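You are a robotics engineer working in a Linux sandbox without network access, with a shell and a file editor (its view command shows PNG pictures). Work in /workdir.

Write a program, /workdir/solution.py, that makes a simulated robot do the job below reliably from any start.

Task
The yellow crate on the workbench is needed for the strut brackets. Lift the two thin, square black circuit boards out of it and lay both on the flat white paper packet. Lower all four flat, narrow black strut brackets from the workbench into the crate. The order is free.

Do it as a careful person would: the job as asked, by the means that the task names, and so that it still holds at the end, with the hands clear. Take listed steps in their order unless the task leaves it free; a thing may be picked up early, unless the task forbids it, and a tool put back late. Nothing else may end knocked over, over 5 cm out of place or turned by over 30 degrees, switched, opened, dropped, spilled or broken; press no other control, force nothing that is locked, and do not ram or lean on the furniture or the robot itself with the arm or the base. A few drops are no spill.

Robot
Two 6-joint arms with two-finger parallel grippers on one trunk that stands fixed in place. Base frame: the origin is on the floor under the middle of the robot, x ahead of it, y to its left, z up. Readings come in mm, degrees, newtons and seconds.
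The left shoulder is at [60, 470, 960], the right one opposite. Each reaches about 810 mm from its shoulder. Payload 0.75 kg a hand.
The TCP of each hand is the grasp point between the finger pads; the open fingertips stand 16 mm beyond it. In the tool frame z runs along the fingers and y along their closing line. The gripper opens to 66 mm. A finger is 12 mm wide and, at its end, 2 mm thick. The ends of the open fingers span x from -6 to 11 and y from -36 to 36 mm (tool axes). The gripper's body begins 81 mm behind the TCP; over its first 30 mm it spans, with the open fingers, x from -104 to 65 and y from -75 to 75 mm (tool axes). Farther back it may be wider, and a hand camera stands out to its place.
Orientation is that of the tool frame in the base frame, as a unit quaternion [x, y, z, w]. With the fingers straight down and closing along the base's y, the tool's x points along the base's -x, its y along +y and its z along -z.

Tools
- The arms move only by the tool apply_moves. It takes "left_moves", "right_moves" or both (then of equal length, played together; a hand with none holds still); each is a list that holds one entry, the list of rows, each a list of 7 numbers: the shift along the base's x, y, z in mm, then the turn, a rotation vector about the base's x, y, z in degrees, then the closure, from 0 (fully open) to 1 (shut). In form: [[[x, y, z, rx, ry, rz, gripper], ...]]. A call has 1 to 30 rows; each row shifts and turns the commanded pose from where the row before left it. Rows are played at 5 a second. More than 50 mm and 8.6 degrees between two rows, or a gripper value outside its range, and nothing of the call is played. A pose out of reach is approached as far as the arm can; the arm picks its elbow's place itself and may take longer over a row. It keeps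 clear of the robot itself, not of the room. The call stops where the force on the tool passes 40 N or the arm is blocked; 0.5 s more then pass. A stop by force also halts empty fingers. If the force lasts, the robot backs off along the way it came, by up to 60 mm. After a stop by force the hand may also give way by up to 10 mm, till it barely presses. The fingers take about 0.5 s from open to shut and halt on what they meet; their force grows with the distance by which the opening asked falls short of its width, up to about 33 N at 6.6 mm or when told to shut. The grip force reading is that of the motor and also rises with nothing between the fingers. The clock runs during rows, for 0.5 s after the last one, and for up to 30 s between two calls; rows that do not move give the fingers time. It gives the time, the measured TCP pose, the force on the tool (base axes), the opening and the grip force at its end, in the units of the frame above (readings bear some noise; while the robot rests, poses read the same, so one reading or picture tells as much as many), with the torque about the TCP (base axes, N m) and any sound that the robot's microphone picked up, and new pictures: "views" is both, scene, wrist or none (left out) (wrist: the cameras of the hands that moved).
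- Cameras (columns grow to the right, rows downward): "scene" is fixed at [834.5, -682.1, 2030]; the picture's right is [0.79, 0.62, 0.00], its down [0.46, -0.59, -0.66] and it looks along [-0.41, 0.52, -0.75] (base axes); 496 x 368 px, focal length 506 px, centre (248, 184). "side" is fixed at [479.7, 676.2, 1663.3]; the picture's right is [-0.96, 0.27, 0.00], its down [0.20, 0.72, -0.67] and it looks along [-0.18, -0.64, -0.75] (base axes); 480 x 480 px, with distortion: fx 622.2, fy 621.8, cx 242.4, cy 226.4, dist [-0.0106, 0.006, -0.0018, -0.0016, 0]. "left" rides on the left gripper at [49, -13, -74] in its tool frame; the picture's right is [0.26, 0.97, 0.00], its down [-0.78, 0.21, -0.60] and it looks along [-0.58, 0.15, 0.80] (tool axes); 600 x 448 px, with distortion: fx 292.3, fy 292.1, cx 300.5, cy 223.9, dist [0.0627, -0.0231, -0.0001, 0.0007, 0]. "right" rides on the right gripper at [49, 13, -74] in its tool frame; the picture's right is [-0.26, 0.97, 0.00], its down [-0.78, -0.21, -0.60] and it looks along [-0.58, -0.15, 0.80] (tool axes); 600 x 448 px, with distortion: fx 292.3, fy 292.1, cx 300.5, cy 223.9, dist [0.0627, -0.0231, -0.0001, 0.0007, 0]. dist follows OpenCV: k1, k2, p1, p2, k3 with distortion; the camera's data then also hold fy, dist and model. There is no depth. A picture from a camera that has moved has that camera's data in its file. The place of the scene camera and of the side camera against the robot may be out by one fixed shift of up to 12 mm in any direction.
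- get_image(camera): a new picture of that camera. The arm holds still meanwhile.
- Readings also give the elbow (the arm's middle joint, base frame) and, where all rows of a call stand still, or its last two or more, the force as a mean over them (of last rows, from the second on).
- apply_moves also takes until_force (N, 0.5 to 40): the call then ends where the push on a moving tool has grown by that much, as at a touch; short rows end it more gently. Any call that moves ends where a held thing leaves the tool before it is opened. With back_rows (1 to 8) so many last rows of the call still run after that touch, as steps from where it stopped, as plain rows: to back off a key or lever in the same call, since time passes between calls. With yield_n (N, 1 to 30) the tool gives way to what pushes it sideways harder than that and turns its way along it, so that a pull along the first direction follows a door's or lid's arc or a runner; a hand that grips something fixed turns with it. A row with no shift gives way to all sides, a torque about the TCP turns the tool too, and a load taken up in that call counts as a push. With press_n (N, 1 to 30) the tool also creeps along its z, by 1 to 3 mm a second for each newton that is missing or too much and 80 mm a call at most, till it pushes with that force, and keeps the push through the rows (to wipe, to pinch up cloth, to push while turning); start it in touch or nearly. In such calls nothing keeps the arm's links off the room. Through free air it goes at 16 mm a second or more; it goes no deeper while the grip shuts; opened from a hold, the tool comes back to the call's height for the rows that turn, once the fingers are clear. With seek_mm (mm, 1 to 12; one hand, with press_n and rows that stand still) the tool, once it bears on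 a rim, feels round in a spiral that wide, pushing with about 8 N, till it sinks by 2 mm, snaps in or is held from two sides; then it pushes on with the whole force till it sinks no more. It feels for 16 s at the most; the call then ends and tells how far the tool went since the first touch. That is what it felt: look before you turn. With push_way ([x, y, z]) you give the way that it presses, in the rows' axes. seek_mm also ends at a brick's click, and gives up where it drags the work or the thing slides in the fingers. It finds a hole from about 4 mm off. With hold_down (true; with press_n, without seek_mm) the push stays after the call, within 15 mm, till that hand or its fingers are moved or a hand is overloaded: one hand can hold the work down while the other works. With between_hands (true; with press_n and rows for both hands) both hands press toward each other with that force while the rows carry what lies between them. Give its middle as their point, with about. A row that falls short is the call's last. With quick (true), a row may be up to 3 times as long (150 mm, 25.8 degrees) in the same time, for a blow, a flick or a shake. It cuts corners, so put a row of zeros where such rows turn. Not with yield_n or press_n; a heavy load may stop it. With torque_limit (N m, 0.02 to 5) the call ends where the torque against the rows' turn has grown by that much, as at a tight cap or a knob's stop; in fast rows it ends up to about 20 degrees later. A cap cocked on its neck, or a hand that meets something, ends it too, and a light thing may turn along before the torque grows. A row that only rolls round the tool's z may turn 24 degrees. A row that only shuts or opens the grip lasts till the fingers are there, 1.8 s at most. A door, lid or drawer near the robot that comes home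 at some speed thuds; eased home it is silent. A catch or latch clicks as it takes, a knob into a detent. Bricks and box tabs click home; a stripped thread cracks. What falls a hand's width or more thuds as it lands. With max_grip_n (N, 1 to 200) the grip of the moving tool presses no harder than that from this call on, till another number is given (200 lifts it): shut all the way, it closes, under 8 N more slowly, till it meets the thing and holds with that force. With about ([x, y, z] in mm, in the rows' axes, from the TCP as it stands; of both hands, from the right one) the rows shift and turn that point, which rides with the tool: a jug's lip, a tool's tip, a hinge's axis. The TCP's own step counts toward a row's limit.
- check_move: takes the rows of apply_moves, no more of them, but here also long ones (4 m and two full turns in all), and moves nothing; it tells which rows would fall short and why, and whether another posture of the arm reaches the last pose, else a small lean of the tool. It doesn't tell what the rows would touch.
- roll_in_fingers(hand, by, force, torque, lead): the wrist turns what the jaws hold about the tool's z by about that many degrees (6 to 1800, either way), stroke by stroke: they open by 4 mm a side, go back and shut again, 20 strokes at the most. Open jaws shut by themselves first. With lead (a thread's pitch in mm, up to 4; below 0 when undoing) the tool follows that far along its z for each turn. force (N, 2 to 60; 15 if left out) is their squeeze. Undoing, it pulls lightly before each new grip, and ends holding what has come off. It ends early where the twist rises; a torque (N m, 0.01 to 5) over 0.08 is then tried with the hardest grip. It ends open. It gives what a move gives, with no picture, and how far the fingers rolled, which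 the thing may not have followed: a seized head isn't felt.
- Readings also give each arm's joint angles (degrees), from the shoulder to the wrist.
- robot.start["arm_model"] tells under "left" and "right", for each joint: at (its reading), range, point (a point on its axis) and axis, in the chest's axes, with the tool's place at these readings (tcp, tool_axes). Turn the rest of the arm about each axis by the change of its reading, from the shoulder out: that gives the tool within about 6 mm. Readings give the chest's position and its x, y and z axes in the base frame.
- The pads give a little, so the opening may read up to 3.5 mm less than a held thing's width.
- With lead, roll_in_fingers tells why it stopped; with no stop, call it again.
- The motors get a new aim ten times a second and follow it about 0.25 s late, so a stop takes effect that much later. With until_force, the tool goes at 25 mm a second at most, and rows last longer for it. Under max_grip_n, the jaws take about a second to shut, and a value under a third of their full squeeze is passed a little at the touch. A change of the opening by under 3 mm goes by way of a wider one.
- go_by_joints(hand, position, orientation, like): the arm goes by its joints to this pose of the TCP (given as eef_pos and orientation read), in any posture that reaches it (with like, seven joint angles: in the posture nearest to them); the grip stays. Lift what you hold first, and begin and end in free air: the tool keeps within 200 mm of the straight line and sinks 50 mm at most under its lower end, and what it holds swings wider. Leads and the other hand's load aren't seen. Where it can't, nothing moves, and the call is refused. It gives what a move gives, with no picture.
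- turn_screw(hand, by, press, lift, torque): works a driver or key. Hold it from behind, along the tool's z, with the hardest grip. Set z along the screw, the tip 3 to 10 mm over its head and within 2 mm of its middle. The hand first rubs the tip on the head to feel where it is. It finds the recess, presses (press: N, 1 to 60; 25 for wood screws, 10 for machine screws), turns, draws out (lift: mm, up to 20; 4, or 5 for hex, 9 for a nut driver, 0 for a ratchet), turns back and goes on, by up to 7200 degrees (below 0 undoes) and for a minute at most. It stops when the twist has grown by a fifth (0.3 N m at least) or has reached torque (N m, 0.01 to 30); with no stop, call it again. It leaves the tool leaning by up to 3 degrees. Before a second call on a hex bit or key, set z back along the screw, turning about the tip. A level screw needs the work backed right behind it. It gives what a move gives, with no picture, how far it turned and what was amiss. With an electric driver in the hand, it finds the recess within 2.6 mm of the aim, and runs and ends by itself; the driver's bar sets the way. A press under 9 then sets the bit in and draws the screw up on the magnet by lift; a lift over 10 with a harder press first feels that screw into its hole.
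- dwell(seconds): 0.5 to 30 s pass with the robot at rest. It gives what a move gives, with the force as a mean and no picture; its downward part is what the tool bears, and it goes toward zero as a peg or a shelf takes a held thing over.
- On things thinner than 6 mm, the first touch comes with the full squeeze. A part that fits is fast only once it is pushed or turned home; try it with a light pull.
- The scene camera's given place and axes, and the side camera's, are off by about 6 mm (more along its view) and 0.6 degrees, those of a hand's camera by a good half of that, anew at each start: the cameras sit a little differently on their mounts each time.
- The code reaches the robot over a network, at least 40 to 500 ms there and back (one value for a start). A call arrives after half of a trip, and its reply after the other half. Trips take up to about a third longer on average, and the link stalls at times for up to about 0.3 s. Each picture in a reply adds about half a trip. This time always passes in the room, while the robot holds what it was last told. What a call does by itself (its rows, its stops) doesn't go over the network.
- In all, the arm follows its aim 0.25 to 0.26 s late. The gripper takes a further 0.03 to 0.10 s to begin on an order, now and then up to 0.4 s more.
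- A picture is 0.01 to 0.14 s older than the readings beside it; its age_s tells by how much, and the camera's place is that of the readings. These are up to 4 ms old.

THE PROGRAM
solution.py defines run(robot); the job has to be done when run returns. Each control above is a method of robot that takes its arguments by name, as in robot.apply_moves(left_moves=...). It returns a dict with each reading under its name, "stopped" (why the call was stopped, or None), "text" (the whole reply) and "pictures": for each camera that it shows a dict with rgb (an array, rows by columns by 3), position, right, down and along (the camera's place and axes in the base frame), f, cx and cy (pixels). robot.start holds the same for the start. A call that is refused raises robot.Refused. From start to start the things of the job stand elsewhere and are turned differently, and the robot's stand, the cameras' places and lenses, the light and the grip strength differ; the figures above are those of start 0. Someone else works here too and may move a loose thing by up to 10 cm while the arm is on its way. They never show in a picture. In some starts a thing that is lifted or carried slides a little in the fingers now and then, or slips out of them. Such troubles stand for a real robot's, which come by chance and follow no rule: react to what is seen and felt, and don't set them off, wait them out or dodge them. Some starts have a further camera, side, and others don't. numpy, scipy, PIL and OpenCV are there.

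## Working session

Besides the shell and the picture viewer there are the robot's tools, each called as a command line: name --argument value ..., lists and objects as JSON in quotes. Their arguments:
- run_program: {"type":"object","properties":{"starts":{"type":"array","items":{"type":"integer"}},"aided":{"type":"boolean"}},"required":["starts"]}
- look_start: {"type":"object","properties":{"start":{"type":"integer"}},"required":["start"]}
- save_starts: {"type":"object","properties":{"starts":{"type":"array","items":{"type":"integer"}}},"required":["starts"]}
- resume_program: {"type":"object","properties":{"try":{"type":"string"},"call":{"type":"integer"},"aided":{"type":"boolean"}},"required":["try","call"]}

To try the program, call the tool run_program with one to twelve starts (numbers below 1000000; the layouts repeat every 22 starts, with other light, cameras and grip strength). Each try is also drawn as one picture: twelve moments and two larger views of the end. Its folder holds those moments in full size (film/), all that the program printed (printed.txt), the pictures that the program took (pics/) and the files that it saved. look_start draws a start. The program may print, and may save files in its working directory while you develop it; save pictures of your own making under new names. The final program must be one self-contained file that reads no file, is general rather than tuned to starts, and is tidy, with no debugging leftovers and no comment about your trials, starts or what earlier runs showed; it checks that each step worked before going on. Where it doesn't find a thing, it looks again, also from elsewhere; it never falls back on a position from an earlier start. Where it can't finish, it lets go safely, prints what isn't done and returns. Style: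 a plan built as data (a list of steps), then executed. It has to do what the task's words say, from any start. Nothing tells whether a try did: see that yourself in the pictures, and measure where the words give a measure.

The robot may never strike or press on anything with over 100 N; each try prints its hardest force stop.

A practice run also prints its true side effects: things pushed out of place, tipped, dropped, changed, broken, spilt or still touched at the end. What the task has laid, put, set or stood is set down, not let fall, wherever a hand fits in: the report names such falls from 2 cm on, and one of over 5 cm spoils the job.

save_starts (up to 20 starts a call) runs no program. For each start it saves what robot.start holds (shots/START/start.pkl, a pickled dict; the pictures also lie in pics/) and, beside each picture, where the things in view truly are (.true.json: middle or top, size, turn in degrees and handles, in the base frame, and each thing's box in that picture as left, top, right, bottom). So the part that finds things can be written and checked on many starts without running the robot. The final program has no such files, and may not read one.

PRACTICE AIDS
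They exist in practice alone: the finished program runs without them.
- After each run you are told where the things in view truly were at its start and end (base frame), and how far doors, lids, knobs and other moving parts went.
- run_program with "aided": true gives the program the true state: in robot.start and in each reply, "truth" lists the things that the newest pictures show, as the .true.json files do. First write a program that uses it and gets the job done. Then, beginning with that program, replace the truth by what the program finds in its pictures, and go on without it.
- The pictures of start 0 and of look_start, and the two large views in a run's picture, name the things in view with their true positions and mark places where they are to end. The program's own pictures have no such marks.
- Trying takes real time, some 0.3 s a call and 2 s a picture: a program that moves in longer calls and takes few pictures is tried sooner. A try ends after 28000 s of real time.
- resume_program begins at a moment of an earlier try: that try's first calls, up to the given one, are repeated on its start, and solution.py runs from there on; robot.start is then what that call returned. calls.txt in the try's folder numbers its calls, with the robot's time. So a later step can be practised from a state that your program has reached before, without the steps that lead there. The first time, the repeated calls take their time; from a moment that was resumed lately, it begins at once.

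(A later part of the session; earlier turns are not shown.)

```bash
cd /workdir && ls && wc -l src/*.py && cat mk.py && cat ed.py
```

```text
__pycache__
an1.py
an2.py
an3.py
an4.py
an4b.py
an5.py
an6.py
bp.py
cb.py
core.py
core_v2.py
core_v3.py
core_v4.py
core_v5.py
core_v6.py
core_v7.py
cr.py
cs.py
dev.py
draw.py
ed.py
exp.py
final_v1.py
final_v2.py
fitdev.py
jl.py
kin.py
ld.py
mk.py
pics
rp.py
runs
scan.py
seg.sh
sh.py
sheet.py
shots
shu.py
shv.py
sl.py
solution.py
src
src_v1
src_v2
src_v3
src_v4
src_v5
src_v6
start0
t1.py
t10.py
t11.py
t12.py
t13.py
t14.py
t15.py
t16.py
t17.py
t18.py
t19.py
t2.py
t20.py
t21.py
t22.py
t23.py
t24.py
t25.py
t26.py
t27.py
t28.py
t29.py
t3.py
t30.py
t31.py
t32.py
t33.py
t34.py
t35.py
t36.py
t37.py
t38.py
t39.py
t4.py
t40.py
t5.py
t6.py
t7.py
t8.py
t9.py
tips.pkl
tj.py
tr.py
truths.py
v
  225 src/a_geometry.py
  440 src/b_vision.py
  307 src/c_arm.py
  223 src/d_plan.py
  378 src/e_job.py
   15 src/z_back.py
    3 src/z_blind.py
   75 src/z_debug.py
   22 src/z_drop.py
  100 src/z_grip.py
   32 src/z_move.py
   16 src/z_shuttle.py
 1836 total
import glob,sys
core=''.join(open(f).read() for f in sorted(glob.glob('/workdir/src/[a-y]_*.py')))
core=core.rstrip('\n')+'\n'
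open('/workdir/core.py','w').write(core)
if len(sys.argv)>1:
    open('/workdir/solution.py','w').write(core+''.join(open('/workdir/src/'+t+'.py').read() for t in sys.argv[1:] if t!='final'))
def sub(p,*pairs):
    p='/workdir/src/'+p
    s=open(p).read()
    for a,b in pairs:
        assert a in s,(p,a)
        s=s.replace(a,b)
    open(p,'w').write(s)
```

```bash
cd /workdir && cat src/a_geometry.py src/b_vision.py | head -420
```

```text
"""Lay the crate's two circuit boards on the paper packet, then lower the four brackets into it.

The fixed cameras tell roughly where things are. The hand camera then fits the known outlines of
the things, which gives their places against the fingers and also the arm's own pose error.
Lengths are in mm, angles in degrees. A hand pose is (x, y, z, yaw, lean, roll) of the middle of
the fingertips; lean turns about the closing line, so that both tips stay at one height.
"""
from dataclasses import dataclass
from typing import Callable, NamedTuple

import cv2
import numpy as np
from scipy.ndimage import map_coordinates
from scipy.spatial.transform import Rotation

# ---------------------------------------------------------------------------------- geometry

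BENCH_Z = 900.0
UP = np.array([0.0, 0.0, 1.0])
FINGERS_DOWN = np.diag([-1.0, 1.0, -1.0])


class Setback(Exception):
    """A step did not work this time; it may be tried again."""


class NoRoom(Setback):
    """The hand cannot get at a thing where it lies."""


def turn(rotation_vector):
    return Rotation.from_rotvec(rotation_vector, degrees=True).as_matrix()


def turn_of(matrix):
    return Rotation.from_matrix(matrix).as_rotvec(degrees=True)


def wrap(angle, period=360.0):
    return (angle + period / 2) % period - period / 2


def heading(yaw):
    return np.stack([np.cos(np.radians(yaw)), np.sin(np.radians(yaw))], axis=-1)


def ramp(value, zero, one):
    return np.clip((value - zero) / (one - zero), 0.0, 1.0)


def axes_of(pose):
    """The tool's axes (as columns) for one hand pose or many."""
    angles = np.asarray(pose)[..., 3:] * [1, -1, 1]
    return Rotation.from_euler("ZYX", angles, degrees=True).as_matrix() @ FINGERS_DOWN


def raised(pose, height):
    return pose + height * np.eye(6)[2]


def carried(place, old, new):
    """Where a place (x, y, yaw) gets to when what it rides on goes from one place to another."""
    change = new[2] - old[2]
    return np.r_[new[:2] + turn(UP * change)[:2, :2] @ (place[:2] - old[:2]), place[2] + change]


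def rounded_outline(length, width, radius, narrow_width=None):
    """Corner points of a rounded rectangle; its end at -x may be narrower."""
    corners = []
    for quarter, (sx, sy) in enumerate([(1, 1), (-1, 1), (-1, -1), (1, -1)]):
        across = narrow_width if narrow_width and sx < 0 else width
        arc = radius * heading(90 * quarter + np.linspace(0, 90, 5 if radius else 1))
        corners.append(arc + [sx * (length / 2 - radius), sy * (across / 2 - radius)])
    return np.concatenate(corners)


def along_outline(outline, spacing):
    """Evenly spaced points on a closed outline."""
    closed = np.vstack([outline, outline[:1]])
    run = np.r_[0, np.cumsum(np.linalg.norm(np.diff(closed, axis=0), axis=1))]
    at = np.arange(0, run[-1], spacing)
    return np.stack([np.interp(at, run, column) for column in closed.T], axis=1)


def at_heights(outline, *heights):
    return np.concatenate([np.c_[outline, np.full(len(outline), z)] for z in heights])


def grid(xs, ys):
    return np.stack(np.meshgrid(xs, ys), axis=-1)


# ------------------------------------------------------------------------------------ things

@dataclass(eq=False)
class Kind:
    name: str
    count: int
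    outline: np.ndarray
    height: float
    symmetry: float          # the smallest turn that maps the outline onto itself
    cell: float              # size of a cell of the top view in which it is searched
    convincing: float        # the quality that a match needs to count as a new find
    top: float = 0.0         # its height with what stands on it
    width: float = 0.0       # what the fingers close on
    play: float = 0.0        # the room that the fingers leave on each side as they come down

    @property
    def half(self):
        return self.outline.max(axis=0)

    @property
    def corners(self):
        return at_heights(self.outline, 0.0, self.height)


CRATE = Kind("crate", 1, rounded_outline(139.8, 109.6, 11), 70.0, 180, 2.0, 0.4)
PACKET = Kind("packet", 1, rounded_outline(129.6, 99.7, 0), 4.7, 180, 2.0, 0.7)
BOARD = Kind("board", 2, rounded_outline(40, 40, 0), 1.5, 90, 1.0, 0.5,
             top=4.0, width=40.0, play=4.5)
BRACKET = Kind("bracket", 4, rounded_outline(56, 16.4, 4.9, 10.5), 8.5, 360, 1.0, 0.5,
               top=8.5, width=14.0, play=7.0)
KINDS = (CRATE, PACKET, BOARD, BRACKET)
CRATE_INSIDE = CRATE.half - 3.0
CRATE_OPENING = CRATE.outline * CRATE_INSIDE / CRATE.half
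CRATE_FLOOR = 4.7
RIM_Z = BENCH_Z + CRATE.height


class Thing:
    """One thing of the job. Its place (x, y, yaw) is a part of the world's estimate."""

    def __init__(self, world, kind, slot):
        self.world, self.kind, self.slot = world, kind, slot
        self.known = False       # its place is known
        self.in_sight = False    # the newest hand picture showed it
        self.fallen = False      # it slipped out of the fingers and has not been set down since
        self.misses = []         # the hand poses that have failed to take it where it lies

    @property
    def place(self):
        return self.world.mean[self.slot]

    @property
    def xy(self):
        return self.place[:2].copy()

    @property
    def base(self):
        return BENCH_Z if self.kind in (CRATE, PACKET) else self.world.ground(self.xy)

    @property
    def heaped(self):
        """Brackets put in the crate may lie on one another, so that their outlines tell little."""
        return self.kind is BRACKET and not self.fallen and self.lies_on(self.world.crate, -5)

    def to_world(self, points):
        return points @ turn(UP * self.place[2]).T + [*self.xy, self.base]

    def to_local(self, points):
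        return (points - [*self.xy, self.base]) @ turn(UP * self.place[2])

    def margin(self, xy):
        """How far points lie inside its outline; below zero outside."""
        local = (np.asarray(xy)[..., :2] - self.xy) @ turn(UP * self.place[2])[:2, :2]
        return (self.kind.half - np.abs(local)).min(axis=-1)

    def lies_on(self, other, margin=0.0):
        corners = self.to_world(self.kind.corners)
        return self.known and other.known and other.margin(corners).min() > margin


# -------------------------------------------------------------------------------------- hand

TIP = np.array([2.8, 0.0, 16.0])     # middle of the fingertips in the tool frame
FULL_OPENING = 66.0
FINGER_LENGTH = 97.0
# A finger's section at distances from its tip: its two sides, and its back beyond the opening.
FINGER_DEPTHS = (0.0, 48.0, 60.0, 72.0, FINGER_LENGTH)
FINGER_LOW_X = (-4.8, -22.6, -27.0, -31.5, -31.5)
FINGER_HIGH_X = (4.8, 21.0, 25.0, 25.0, 25.0)
FINGER_BACK = (2.5, 24.0, 24.0, 24.0, 24.0)
HAND_BOXES = (((-32, -75, -200), (28, 75, -FINGER_LENGTH)),      # slide rail
              ((25, -28, -112), (67, 28, -84)),                  # camera
              ((-120, -30, -170), (-30, 30, -116)))              # mount opposite the camera


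def finger_hull(side, opening, margin, length=FINGER_LENGTH):
    """Corner points of one finger in the hand's frame, grown by a margin."""
    points = []
    for depth in (-margin, *[d for d in FINGER_DEPTHS[1:] if d < length], length):
        low, high, back = (np.interp(depth, FINGER_DEPTHS, profile)
                           for profile in (FINGER_LOW_X, FINGER_HIGH_X, FINGER_BACK))
        points += [(x, side * (opening / 2 + y), -depth)
                   for x in (low - margin, high + margin) for y in (-margin, back + margin)]
    return np.array(points)


def fingertip_edges(opening):
    """Points on the outline of both fingertips as the hand camera sees them, each with the
    direction of its edge and a direction into the finger."""
    points, directions, inward = [], [], []
    for side in (-1, 1):
        mirror = np.array([1, side, 1])
        for start, direction, steps in (((4.8, 0, 0), (-1, 0, 0), np.linspace(1.5, 8, 10)),
                                        ((4.8, 3.3, 0), (0.2, 0.45, -1), np.linspace(2, 22, 10)),
                                        ((-4.7, 0, 0), (-0.37, 0.1, -1), np.linspace(2, 22, 10))):
            line = np.array(start) + steps[:, None] * direction
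            points.append((line + [0, opening / 2, 0]) * mirror)
            directions.append(np.tile(direction * mirror, (len(steps), 1)))
            inward.append((np.array([0, 3, -14]) - line) * mirror)
    return tuple(np.concatenate(part).astype(float) for part in (points, directions, inward))


def hand_distance(points, opening):
    """Distance of points, given in the hand's frame, from the hand and the gap of its jaws."""
    x, across, depth = points[..., 0], np.abs(points[..., 1]), -points[..., 2]
    distance = np.maximum.reduce([np.interp(depth, FINGER_DEPTHS, FINGER_LOW_X) - x,
                                  x - np.interp(depth, FINGER_DEPTHS, FINGER_HIGH_X),
                                  across - opening / 2 - np.interp(depth, FINGER_DEPTHS, FINGER_BACK),
                                  -depth])
    for low, high in HAND_BOXES:
        distance = np.minimum(distance, np.maximum(low - points, points - high).max(axis=-1))
    return distance


# ------------------------------------------------------------------------------------ vision

# Colour weights that are higher on a thing than on what surrounds it.
DARKER, GREYER, YELLOWER, BLUER = (-0.5, -0.5, 0), (-0.5, -0.5, 1), (0, 1, -1.6), (-1, 0, 1)
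# Colour ratios of the bench for a camera without a tint: blue to green, green to red, blue to red.
WOOD_BLUENESS, WOOD_GREENNESS, WOOD_PALLOR = 0.73, 0.8, 0.57
MOUNT_SPREAD = np.array([6, 6, 6, 0.5, 0.5, 0.5])     # how far a hand camera may be shifted and turned


def sample_at(image, pixels):
    return map_coordinates(image, [pixels[..., 1], pixels[..., 0]], order=1)


def typical(layer, where, otherwise):
    return np.median(layer[where]) if where.mean() > 0.02 else otherwise


def channels_of(rgb):
    """Red, green and blue. Where wood is overexposed, its blue tells what the others would be."""
    red, green, blue = cv2.split(cv2.GaussianBlur(rgb, (0, 0), 0.7) + 2)
    wood_blue = typical(blue, (blue > 0.62 * green) & (blue < 0.88 * red) & (green > 200), 0.0)
    overexposed = (green > 250) & (blue < min(1.3 * wood_blue, 248))
    green = np.where(overexposed, np.maximum(green, blue / WOOD_BLUENESS), green)
    return np.where(overexposed, green / WOOD_GREENNESS, red), green, blue


class Match(NamedTuple):
    place: np.ndarray
    quality: float       # 1 where all of the thing and its border that is in view looks as it should
    in_view: float       # the share of the thing, or of its border if less, that is in view


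class Outline(NamedTuple):
    points: np.ndarray   # points of a thing's silhouette, in its own frame, whose edges were found
    pixels: np.ndarray
    normals: np.ndarray
    expected: int        # how many points were in view


class View:
    """One picture, the place of its camera, and what each pixel looks like."""

    def __init__(self, picture, tint=None):
        self.rgb = picture["rgb"].astype(np.float32)
        self.eye = np.array(picture["position"], float)
        self.axes = Rotation.from_matrix(
            np.array([picture["right"], picture["down"], picture["along"]]).T).as_matrix()
        self.focal = np.array([picture["f"], picture.get("fy", picture["f"])])
        self.centre = np.array([picture["cx"], picture["cy"]])
        self.lens = picture.get("dist", np.zeros(5))
        self.free = np.ones(self.rgb.shape[:2], np.float32)      # 0 where the robot hides the room

        # The bench's wood tells the picture's exposure and the camera's tint.
        red, green, blue = channels_of(self.rgb)
        blueness = blue / green
        wooden = ((blueness > 0.62) & (blueness < 0.86) & (blue < 0.8 * red)
                  & (green > 0.68 * red) & (green > 70))
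        self.level = typical(green, wooden, 200.0)
        well_lit = (green < 250) & (green > 0.6 * self.level)
        self.tint = tint or typical(blueness / WOOD_BLUENESS, wooden & well_lit, 1.0)
        warmth, pallor = typical(red - blue, wooden, 80.0), typical(blue / red, wooden, WOOD_PALLOR)

        # Layers that tell, from 0 to 1, how much each pixel looks like a material.
        blueness, light = blueness / self.tint, green / self.level
        greenness = green / red / min(self.tint, 1.0) + 0.1 * ramp(blueness, 0.45, 0.3)
        paleness = blue / red / min(pallor / WOOD_PALLOR, 1.0)
        self.yellow = (ramp(blueness, 0.64, 0.52) * ramp(greenness, 0.6, 0.68)
                       * ramp(light, 0.05, 0.1) * ramp(light, 1.0, 0.8))
        self.white = ramp(paleness, 0.8, 0.9) * ramp(light, 0.45, 0.65)
        glossy = ramp((red - blue) / warmth, 0.6, 0.35) * ramp(light, 0.75, 0.55)
        self.dark = np.maximum(ramp(light, 0.56, 0.38), glossy) * (1 - self.yellow)
        if self.eye[2] < BENCH_Z + 500:      # from near by, the hue tells shaded wood from black
            self.dark *= 1 - ramp(blue / red / pallor, 1.12, 1.0) * ramp(light, 0.24, 0.32)
        self.wood = ramp(paleness, 0.9, 0.8) * np.clip(1 - self.dark - self.yellow, 0, 1)
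        self.grey = ramp(blueness, 0.62, 0.82)
        self.glare = ramp(np.minimum(blue, green), 244, 252)

    def depth(self, points):
        return (points - self.eye) @ self.axes[:, 2]

    def project(self, points):
        local = (points - self.eye) @ self.axes
        flat = local[..., :2] / np.maximum(local[..., 2:], 3.0)
        x, y = flat[..., 0], flat[..., 1]
        k1, k2, p1, p2, k3 = self.lens
        r2 = np.minimum(x * x + y * y, 2.5)
        skew = np.stack([2 * p1 * x * y + p2 * (r2 + 2 * x * x),
                         2 * p2 * x * y + p1 * (r2 + 2 * y * y)], axis=-1)
        scale = 1 + r2 * (k1 + r2 * (k2 + r2 * k3))
        return (flat * scale[..., None] + np.clip(skew, -0.05, 0.05)) * self.focal + self.centre

    def silhouette(self, corners):
        return cv2.convexHull(np.clip(self.project(corners), -2e4, 2e4).round().astype(np.int32))

    def blank_out(self, corners):
        """Ignore the part of the picture that a convex body covers."""
        cv2.fillConvexPoly(self.free, self.silhouette(corners), 0.0)

    def behind_crate(self, points, crate):
        """Which points, in the crate or around it, its walls hide."""
        if not crate.known:
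            return np.zeros(points.shape[:-1], bool)
        start = crate.to_local(points)
        ray = crate.to_local(self.eye) - start + 1e-9
        at_rim = start + ray * ((CRATE.height - start[..., 2]) / ray[..., 2])[..., None]
        near = (np.r_[-CRATE.half - 3, -5] - start) / ray
        far = (np.r_[CRATE.half + 3, CRATE.height + 2] - start) / ray
        enter, leave = np.minimum(near, far).max(axis=-1), np.maximum(near, far).min(axis=-1)
        return np.where((np.abs(start[..., :2]) < CRATE_INSIDE).all(axis=-1),
                        (np.abs(at_rim[..., :2]) > CRATE_INSIDE - 1.5).any(axis=-1),
                        (enter < leave) & (leave > 0))

    def top_view(self, thing, points):
        """For points on a plane: do they look like a thing, like its surroundings, and are they
        in view at all? Other known things hide them."""
        world, pixels = thing.world, np.clip(self.project(points), -9, 9999).astype(np.float32)

        def sample(layer):
            return cv2.remap(layer, pixels, None, cv2.INTER_LINEAR)

        if thing is world.crate:
            return sample(self.yellow), 1 - sample(self.yellow), sample(self.free) * (self.depth(points) > 20)
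        free = self.free.copy()
        for part in world.parts:
            corners = part.to_world(part.kind.corners)
            if part.known and part is not thing and self.depth(corners).min() > 20:
                cv2.fillConvexPoly(free, self.silhouette(corners), 0.0)
        seen = sample(free) * (self.depth(points) > 20) * ~self.behind_crate(points, world.crate)
        if thing is world.packet:
            around = sample(np.maximum(self.wood, self.glare / 2))       # glare may be either
            return sample(self.white), around, seen * (1 - sample(self.dark))
        in_crate = world.crate.known & (world.crate.margin(points) > 0)
        on_packet = world.packet.known & (world.packet.margin(points) > -10)
        around = np.maximum(sample(np.maximum(self.wood, self.glare)), sample(self.white) * on_packet)
        return (np.where(in_crate, sample(self.grey), sample(self.dark)),
                np.where(in_crate, 1 - sample(self.grey), around), seen)

    def stencils(self, kind, middle, yaw, size):
        """Weights for the inside of a thing and for a border round it, in the top view. The
        crate's floor is left out, for it shines and things lie on it."""
        def covered_by(corners):
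            rays = (corners - UP * kind.height / 2) @ turn(UP * yaw).T + middle - self.eye
            shadow = self.eye + rays * ((middle[2] - self.eye[2]) / np.minimum(rays[:, 2:], -10))
            hull = cv2.convexHull((((shadow - middle)[:, :2] / kind.cell + size) * 16).astype(np.int32))
            blank = np.zeros((2 * size + 1,) * 2, np.uint8)
            return cv2.fillConvexPoly(blank, hull, 255, cv2.LINE_AA, 4) >= 192

        inside = covered_by(kind.corners)
        gap = cv2.distanceTransform(np.uint8(~inside), cv2.DIST_L2, 3)
        border = ramp(gap, 0.0, 3.0) * ramp(gap, 7.0, 4.0)
        if kind is CRATE:
            inside &= ~(covered_by(at_heights(CRATE_OPENING, CRATE_FLOOR))
                        & covered_by(at_heights(CRATE_OPENING, kind.height)))
        return np.float32(inside / max(inside.sum(), 1)), border / max(border.sum(), 1)

    def search(self, thing, xy, radius, yaws, count=1, expected=False):
        """The best matches for a thing near a point. Where it is expected at that point and at
        the middle one of the yaws, a match pays for straying, and little for what is out of view."""
        kind = thing.kind
        pull, benefit = (0.002, 0.6) if expected else (0.0, 0.0)
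        middle = np.r_[xy, BENCH_Z + (kind.height / 2 if kind is CRATE else 5.5)]
        size = int((np.linalg.norm(kind.half) + kind.height) / kind.cell) + 8
        reach = int(radius / kind.cell)
        steps = np.arange(-reach - size, reach + size + 1) * kind.cell
        points = np.dstack([grid(steps, steps), np.zeros((len(steps),) * 2)]) + middle
        like, around, seen = self.top_view(thing, points)
        layers = [((2 * layer - 1 - benefit) * seen).astype(np.float32) for layer in (like, around)]
        stencils = [self.stencils(kind, middle, yaw, size) for yaw in yaws]
        fits = np.array([sum(cv2.matchTemplate(layer, stencil, cv2.TM_CCORR)
                             for layer, stencil in zip(layers, pair)) for pair in stencils]) / 2
        places = points[size:-size, size:-size, :2]
        off_yaw = np.abs(wrap(np.asarray(yaws) - yaws[len(yaws) // 2], 180))
        scores = fits - pull * (np.linalg.norm(places - xy, axis=-1) + off_yaw[:, None, None])
        matches = []
        for _ in range(count):
            k, row, column = np.unravel_index(scores.argmax(), scores.shape)
            patch = np.s_[row:row + 2 * size + 1, column:column + 2 * size + 1]
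            agreeing = np.array([(layer[patch] * stencil).sum()
                                 for layer, stencil in zip(layers, stencils[k])])
            in_view = np.array([(seen[patch] * stencil).sum() for stencil in stencils[k]])
            quality = agreeing / np.maximum(in_view, 0.02) + benefit
            quality[1] += 0.35 * thing.fallen        # other parts may stick out from under it
            matches.append(Match(np.r_[places[row, column], yaws[k]], quality.min(), in_view.min()))
            offsets = (places - places[row, column]) @ turn(UP * yaws[k])[:2, :2]
            scores[:, (np.abs(offsets) < kind.half + 2).all(axis=-1)] = -9
        return matches

    def edge_pixels(self, points, directions, inward, contrast, reach):
        """Where the edges through these points really lie in the picture: which were found,
        their pixels, and their outward normals."""
        pixels = self.project(points)
        tangents = self.project(points + 1e-3 * directions) - pixels
        tangents /= np.linalg.norm(tangents, axis=1, keepdims=True) + 1e-12
        normals = tangents[:, ::-1] * [-1, 1]
```

```bash
cd /workdir && cat src/a_geometry.py src/b_vision.py | tail -n +420
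```

```text
        normals = tangents[:, ::-1] * [-1, 1]
        normals *= -np.sign(((self.project(points + 1e-3 * inward) - pixels) * normals)
                            .sum(axis=1, keepdims=True))
        steps = np.arange(-reach - 1.5, reach + 1.6, 0.5)
        probes = pixels[:, None] + normals[:, None] * steps[:, None]
        layer = cv2.GaussianBlur(self.rgb @ np.float32(contrast), (0, 0), 0.8)
        profile = sum(sample_at(layer, probes + k * tangents[:, None]) for k in (-1, 0, 1)) / 3
        free = sample_at(self.free, probes) > 0.99
        fall = (profile[:, :-4] - profile[:, 4:]) * (free[:, :-4] & free[:, 4:])
        steps = steps[2:-2]
        peak = (fall * np.exp(-0.5 * (steps / reach) ** 2)).argmax(axis=1).clip(1, len(steps) - 2)
        before, top, after = (fall[np.arange(len(peak)), peak + k] for k in (-1, 0, 1))
        found = ((top > 0.04 * self.level) & (np.minimum(before, after) > 0)
                 & (top > np.maximum(before, after) - 1))
        bend = np.minimum(before - 2 * top + after, -1e-3)
        offsets = steps[peak] + 0.5 * np.clip(0.5 * (before - after) / bend, -1, 1)
        return found, pixels + normals * offsets[:, None], normals

    def outline_of(self, thing, reach):
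        """The edges in the picture, up to so many pixels from a thing's expected silhouette."""
        corners = thing.to_world(thing.kind.corners)
        drop = np.maximum(self.eye[2] - corners[:, 2:], 1.0)
        flat = ((corners[:, :2] - self.eye[:2]) / drop).astype(np.float32)
        hull = corners[cv2.convexHull(flat, returnPoints=False)[:, 0]]
        spacing = 4 * np.linalg.norm(corners.mean(axis=0) - self.eye) / self.focal[0]
        points = along_outline(hull, spacing)
        directions = np.roll(points, -1, axis=0) - np.roll(points, 1, axis=0)
        usable = ((np.linalg.norm(directions, axis=1) > 1.85 * spacing) & (self.depth(points) > 20)
                  & (sample_at(self.free, self.project(points)) > 0.99))
        crate = thing.world.crate
        if thing is not crate:
            usable &= ~self.behind_crate(points, crate)
        contrast = (YELLOWER if thing.kind is CRATE else BLUER if thing.kind is PACKET
                    else GREYER if thing.lies_on(crate) else DARKER)
        found, pixels, normals = self.edge_pixels(points, directions, corners.mean(axis=0) - points,
                                                  contrast, reach)
        found &= usable
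        return Outline(thing.to_local(points[found]), pixels[found], normals[found], usable.sum())

    def misfit(self, points, pixels, normals):
        """By how many pixels the edges found lie off, and how that changes as the points move."""
        expected = self.project(points)
        slopes = [((self.project(points + 0.01 * axis) - expected) * normals).sum(axis=1) / 0.01
                  for axis in np.eye(3)]
        return ((pixels - expected) * normals).sum(axis=1), np.stack(slopes, axis=1)

    def place_by_fingertips(self, opening):
        """With the view placed in the hand's frame: shift and turn it to where the camera really
        sits. Return whether the fingertips' edges bear that out."""
        points, directions, inward = fingertip_edges(opening)
        normals = self.edge_pixels(points, directions, inward, DARKER, 2)[2]
        across, along = np.arange(-12, 12.1, 0.8), np.arange(-21, 21.1, 1.5)
        shifts = np.stack(np.meshgrid(across, across, along), axis=-1).reshape(-1, 3) @ self.axes.T
        pixels = self.project(points - shifts[:, None])
        light = cv2.GaussianBlur(self.rgb[..., 1], (0, 0), 1.0)
        outside, inside = (cv2.remap(light, (pixels + k * normals).astype(np.float32), None,
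                                     cv2.INTER_LINEAR) for k in (2, -2))
        change = np.r_[shifts[np.sqrt(np.maximum(outside - inside, 0)).sum(axis=1).argmax()], 0, 0, 0]
        eye, axes, prior = self.eye, self.axes, np.diag(MOUNT_SPREAD ** -2)
        for reach in (5, 4, 3, 2, 2, 2):
            self.eye, self.axes = eye + change[:3], turn(change[3:]) @ axes
            found, pixels, normals = self.edge_pixels(points, directions, inward, DARKER, reach)
            errors, slopes = self.misfit(points, pixels, normals)
            rows = -np.c_[slopes, np.radians(np.cross(points - self.eye, slopes))]
            weighted = rows.T * found / (1 + (2 * errors / reach) ** 2)
            change += np.linalg.solve(weighted @ rows + prior, weighted @ errors - prior @ change)
        agreement = (found & (np.abs(errors) < 1)).reshape(2, 3, -1).mean(axis=2)
        return agreement[:, 0].min() > 0.55 and agreement.mean() > 0.7


class World:
    """A Kalman estimate of the places of the things and of each arm's pose error.

    An arm's error is six joint offsets, an offset in height, and a small remainder (a shift
    and a turn of the hand) that changes with the posture.
    """

    ARM_SPREAD = np.array([1.5, 1.5, 2, 3, 3, 3, 4, 1.5, 1.5, 1.2, 0.4, 0.4, 0.4])
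    GOOD, POOR = 0.4, 0.2        # qualities of a match

    def __init__(self):
        kinds = [kind for kind in KINDS for _ in range(kind.count)]
        self.things = [Thing(self, kind, slice(3 * k, 3 * k + 3)) for k, kind in enumerate(kinds)]
        self.crate, self.packet, *self.parts = self.things
        first, size = 3 * len(kinds), len(self.ARM_SPREAD)
        self.arm_slots = {"left": slice(first, first + size),
                          "right": slice(first + size, first + 2 * size)}
        self.mean = np.zeros(first + 2 * size)
        self.spread = np.diag(np.r_[np.ones(first), self.ARM_SPREAD, self.ARM_SPREAD] ** 2)

    def all(self, kind):
        return [thing for thing in self.things if thing.kind is kind]

    def ground(self, xy):
        """The height of what a part would rest on there."""
        for thing, height in ((self.crate, CRATE_FLOOR), (self.packet, PACKET.height)):
            if thing.known and thing.margin(xy) > 0:
                return BENCH_Z + height
        return BENCH_Z

    def put(self, thing, place):
        """Start a thing's estimate afresh; the parts that lie on it go along."""
        place = np.array(place, float)
        place[2] = thing.place[2] + wrap(place[2] - thing.place[2], thing.kind.symmetry)
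        for part in self.parts if thing not in self.parts else []:
            if part.known and thing.margin(part.xy) > 0:
                self.put(part, carried(part.place, thing.place, place))
        self.mean[thing.slot] = place
        self.spread[thing.slot, :] = self.spread[:, thing.slot] = 0
        self.spread[thing.slot, thing.slot] = np.diag([20.0, 20.0, 10.0]) ** 2
        thing.known = True

    def trust_position(self, slot, effect):
        """Take in that an arm's errors, whatever they do to the turn, shift the hand but little."""
        block = self.spread[slot, slot]
        block -= block @ effect.T @ np.linalg.solve(
            effect @ block @ effect.T + np.diag([8.0, 8.0, 8.0]) ** 2, effect @ block)

    def let_drift(self, slot, travel):
        """Allow for nudged things, and for the part of an arm's error that follows its posture."""
        keep = np.ones(len(self.mean))
        remainder = slice(slot.stop - 6, slot.stop)
        keep[remainder] = np.exp(-(travel + 0.5) / 30)
        noise = np.zeros(len(self.mean))
        noise[:3 * len(self.things)] = np.tile([1.5, 1.5, 1.0], len(self.things)) ** 2
        noise[remainder] = (1 - keep[remainder] ** 2) * self.ARM_SPREAD[-6:] ** 2
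        self.mean *= keep
        self.spread = self.spread * np.outer(keep, keep) + np.diag(noise)

    def follow(self, view, thing):
        """Look for a thing at and near its known place. Forget the place if it is not there."""
        kind, place = thing.kind, thing.place
        for _ in range(3):
            yaws = place[2] + np.arange(-4, 5) * 4.0 / kind.cell
            if kind is BRACKET:
                yaws = np.r_[yaws[::2] + 180, yaws, yaws[::2] + 180]
            match = view.search(thing, place[:2], 12 * kind.cell, yaws, expected=True)[0]
            step, place = np.linalg.norm(match.place[:2] - place[:2]), match.place
            if step < 8 * kind.cell or match.in_view < 0.5:
                break
        beside = -thing.margin(view.eye)
        visible = match.in_view > (0.35 if beside > 50 else 0.08 if kind.count == 1 else 0.15)
        if visible and match.quality > self.GOOD:
            return match
        if thing.heaped or beside > view.eye[2] - BENCH_Z:
            return None
        if kind is CRATE:
            inside = at_heights(along_outline(0.97 * kind.outline, 8), kind.height - 4)
        else:
            face = grid(*np.outer(kind.half, np.linspace(-0.8, 0.8, 9)))
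            inside = at_heights(face.reshape(-1, 2), kind.height / 2)
        like, _, seen = view.top_view(thing, thing.to_world(inside)[None])
        if ((1 - like) * seen).mean() > 0.35 or visible and match.quality < self.POOR:
            thing.known = False
        return None

    def candidates(self, view, thing, xy, radius):
        """The places where a view shows a thing like this one that is not accounted for."""
        kind = thing.kind
        yaws = np.arange(0, kind.symmetry, 7.5 if kind is BRACKET else 5.0)
        if kind is CRATE:
            steps = np.arange(-radius, radius, 5.0)
            points = np.dstack([grid(steps, steps) + xy, np.full((len(steps),) * 2, RIM_Z - 35)])
            like, _, seen = view.top_view(thing, points)
            xy = points[..., :2].reshape(-1, 2)[cv2.blur(like * seen, (25, 25)).argmax()]
            for radius in (100, 40, 20):         # its silhouette depends on where it is sought
                xy = view.search(thing, xy, radius, yaws)[0].place[:2]
        return [match.place for match in view.search(thing, xy, radius, yaws, kind.count + 2)
                if match.quality > kind.convincing and match.in_view > (0.5 if kind.count == 1 else 0.6)]

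    def discover(self, view, kind, xy, radius, left_out=()):
        """Look for the things of a kind whose places are not known; return those found."""
        missing = [thing for thing in self.all(kind) if not thing.known and thing not in left_out]
        missing.sort(key=lambda thing: not thing.fallen)
        found = []
        for place in self.candidates(view, missing[0], xy, radius)[:len(missing)] if missing else []:
            thing = min(missing, key=lambda thing: np.linalg.norm(thing.xy - place[:2]))
            self.put(thing, place)
            missing.remove(thing)
            found.append(thing)
        return found

    def observe(self, view, arm, left_out=()):
        """Bring the estimate up to date from a picture of an arm's hand camera. If a match is
        not borne out by the edges, do it again without that thing."""
        before = self.mean.copy(), self.spread.copy(), [thing.known for thing in self.things]
        arm.place_camera(view)
        guesses = self.recognise(view, arm, left_out)
        prior = self.mean.copy()
        for thing in self.things:
            thing.in_sight = thing in guesses
            if thing.in_sight and not thing.heaped:
                self.mean[thing.slot] += wrap(guesses[thing] - thing.place)
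        support = self.fit_outlines(view, arm, prior, [thing for thing in guesses if not thing.heaped])
        false = [thing for thing in (self.crate, self.packet) if support.get(thing, 1) < 0.55]
        if false:
            self.mean, self.spread, known = before
            for thing, was_known in zip(self.things, known):
                thing.known = was_known
            self.observe(view, arm, (*left_out, *false))

    def recognise(self, view, arm, left_out):
        """The rough places of the things that a hand picture shows."""
        tip, axes = arm.hand()
        ahead = (tip + axes[:, 2] * (BENCH_Z - tip[2]) / axes[2, 2])[:2]
        guesses = {}
        for kind in KINDS if tip[2] > RIM_Z + 5 else KINDS[1:]:      # from low down the crate is too near
            lost = [thing for thing in (self.crate, self.packet) if not thing.known]
            for thing in self.all(kind):
                if not thing.known or thing in left_out or any(under.margin(thing.xy) > 0 for under in lost):
                    continue
                if match := self.follow(view, thing):
                    if np.linalg.norm(match.place - thing.place) > 12:
                        self.put(thing, match.place)
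                    guesses[thing] = match.place
            for thing in self.discover(view, kind, ahead, 90 + (tip[2] - BENCH_Z) * 0.7, left_out):
                guesses[thing] = thing.place.copy()
        return guesses

    def fit_outlines(self, view, arm, prior, things):
        """The Kalman update, iterated: lay the things' silhouettes onto the picture's edges.
        Return for each thing the share of its silhouette that ends up on an edge."""
        information = known = np.linalg.inv(self.spread)
        support = {}
        for reach in (12, 8, 5, 3, 3):
            outlines = [view.outline_of(thing, reach) for thing in things]
            for _ in range(2):
                information, pull = known.copy(), known @ (prior - self.mean)
                tip, effect = arm.hand()[0], arm.error_effect()
                for thing, outline in zip(things, outlines):
                    points = thing.to_world(outline.points)
                    errors, slopes = view.misfit(points, outline.pixels, outline.normals)
                    support[thing] = (np.abs(errors) < 1.5).sum() / max(outline.expected, 1)
                    rows = np.zeros((len(points), len(self.mean)))
                    about_thing = np.cross(points - [*thing.xy, 0], slopes)[:, 2]
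                    rows[:, thing.slot] = np.c_[slopes[:, :2], np.radians(about_thing)]
                    about_tip = np.radians(np.cross(points - tip, slopes))
                    rows[:, arm.slot] = -np.c_[slopes, about_tip] @ effect
                    weighted = rows.T / (1 + (4 * errors / reach) ** 2)
                    information += weighted @ rows
                    pull += weighted @ errors
                self.mean += np.linalg.solve(information, pull)
                arm.place_camera(view)
        self.spread = np.linalg.inv(information)
        return support
```

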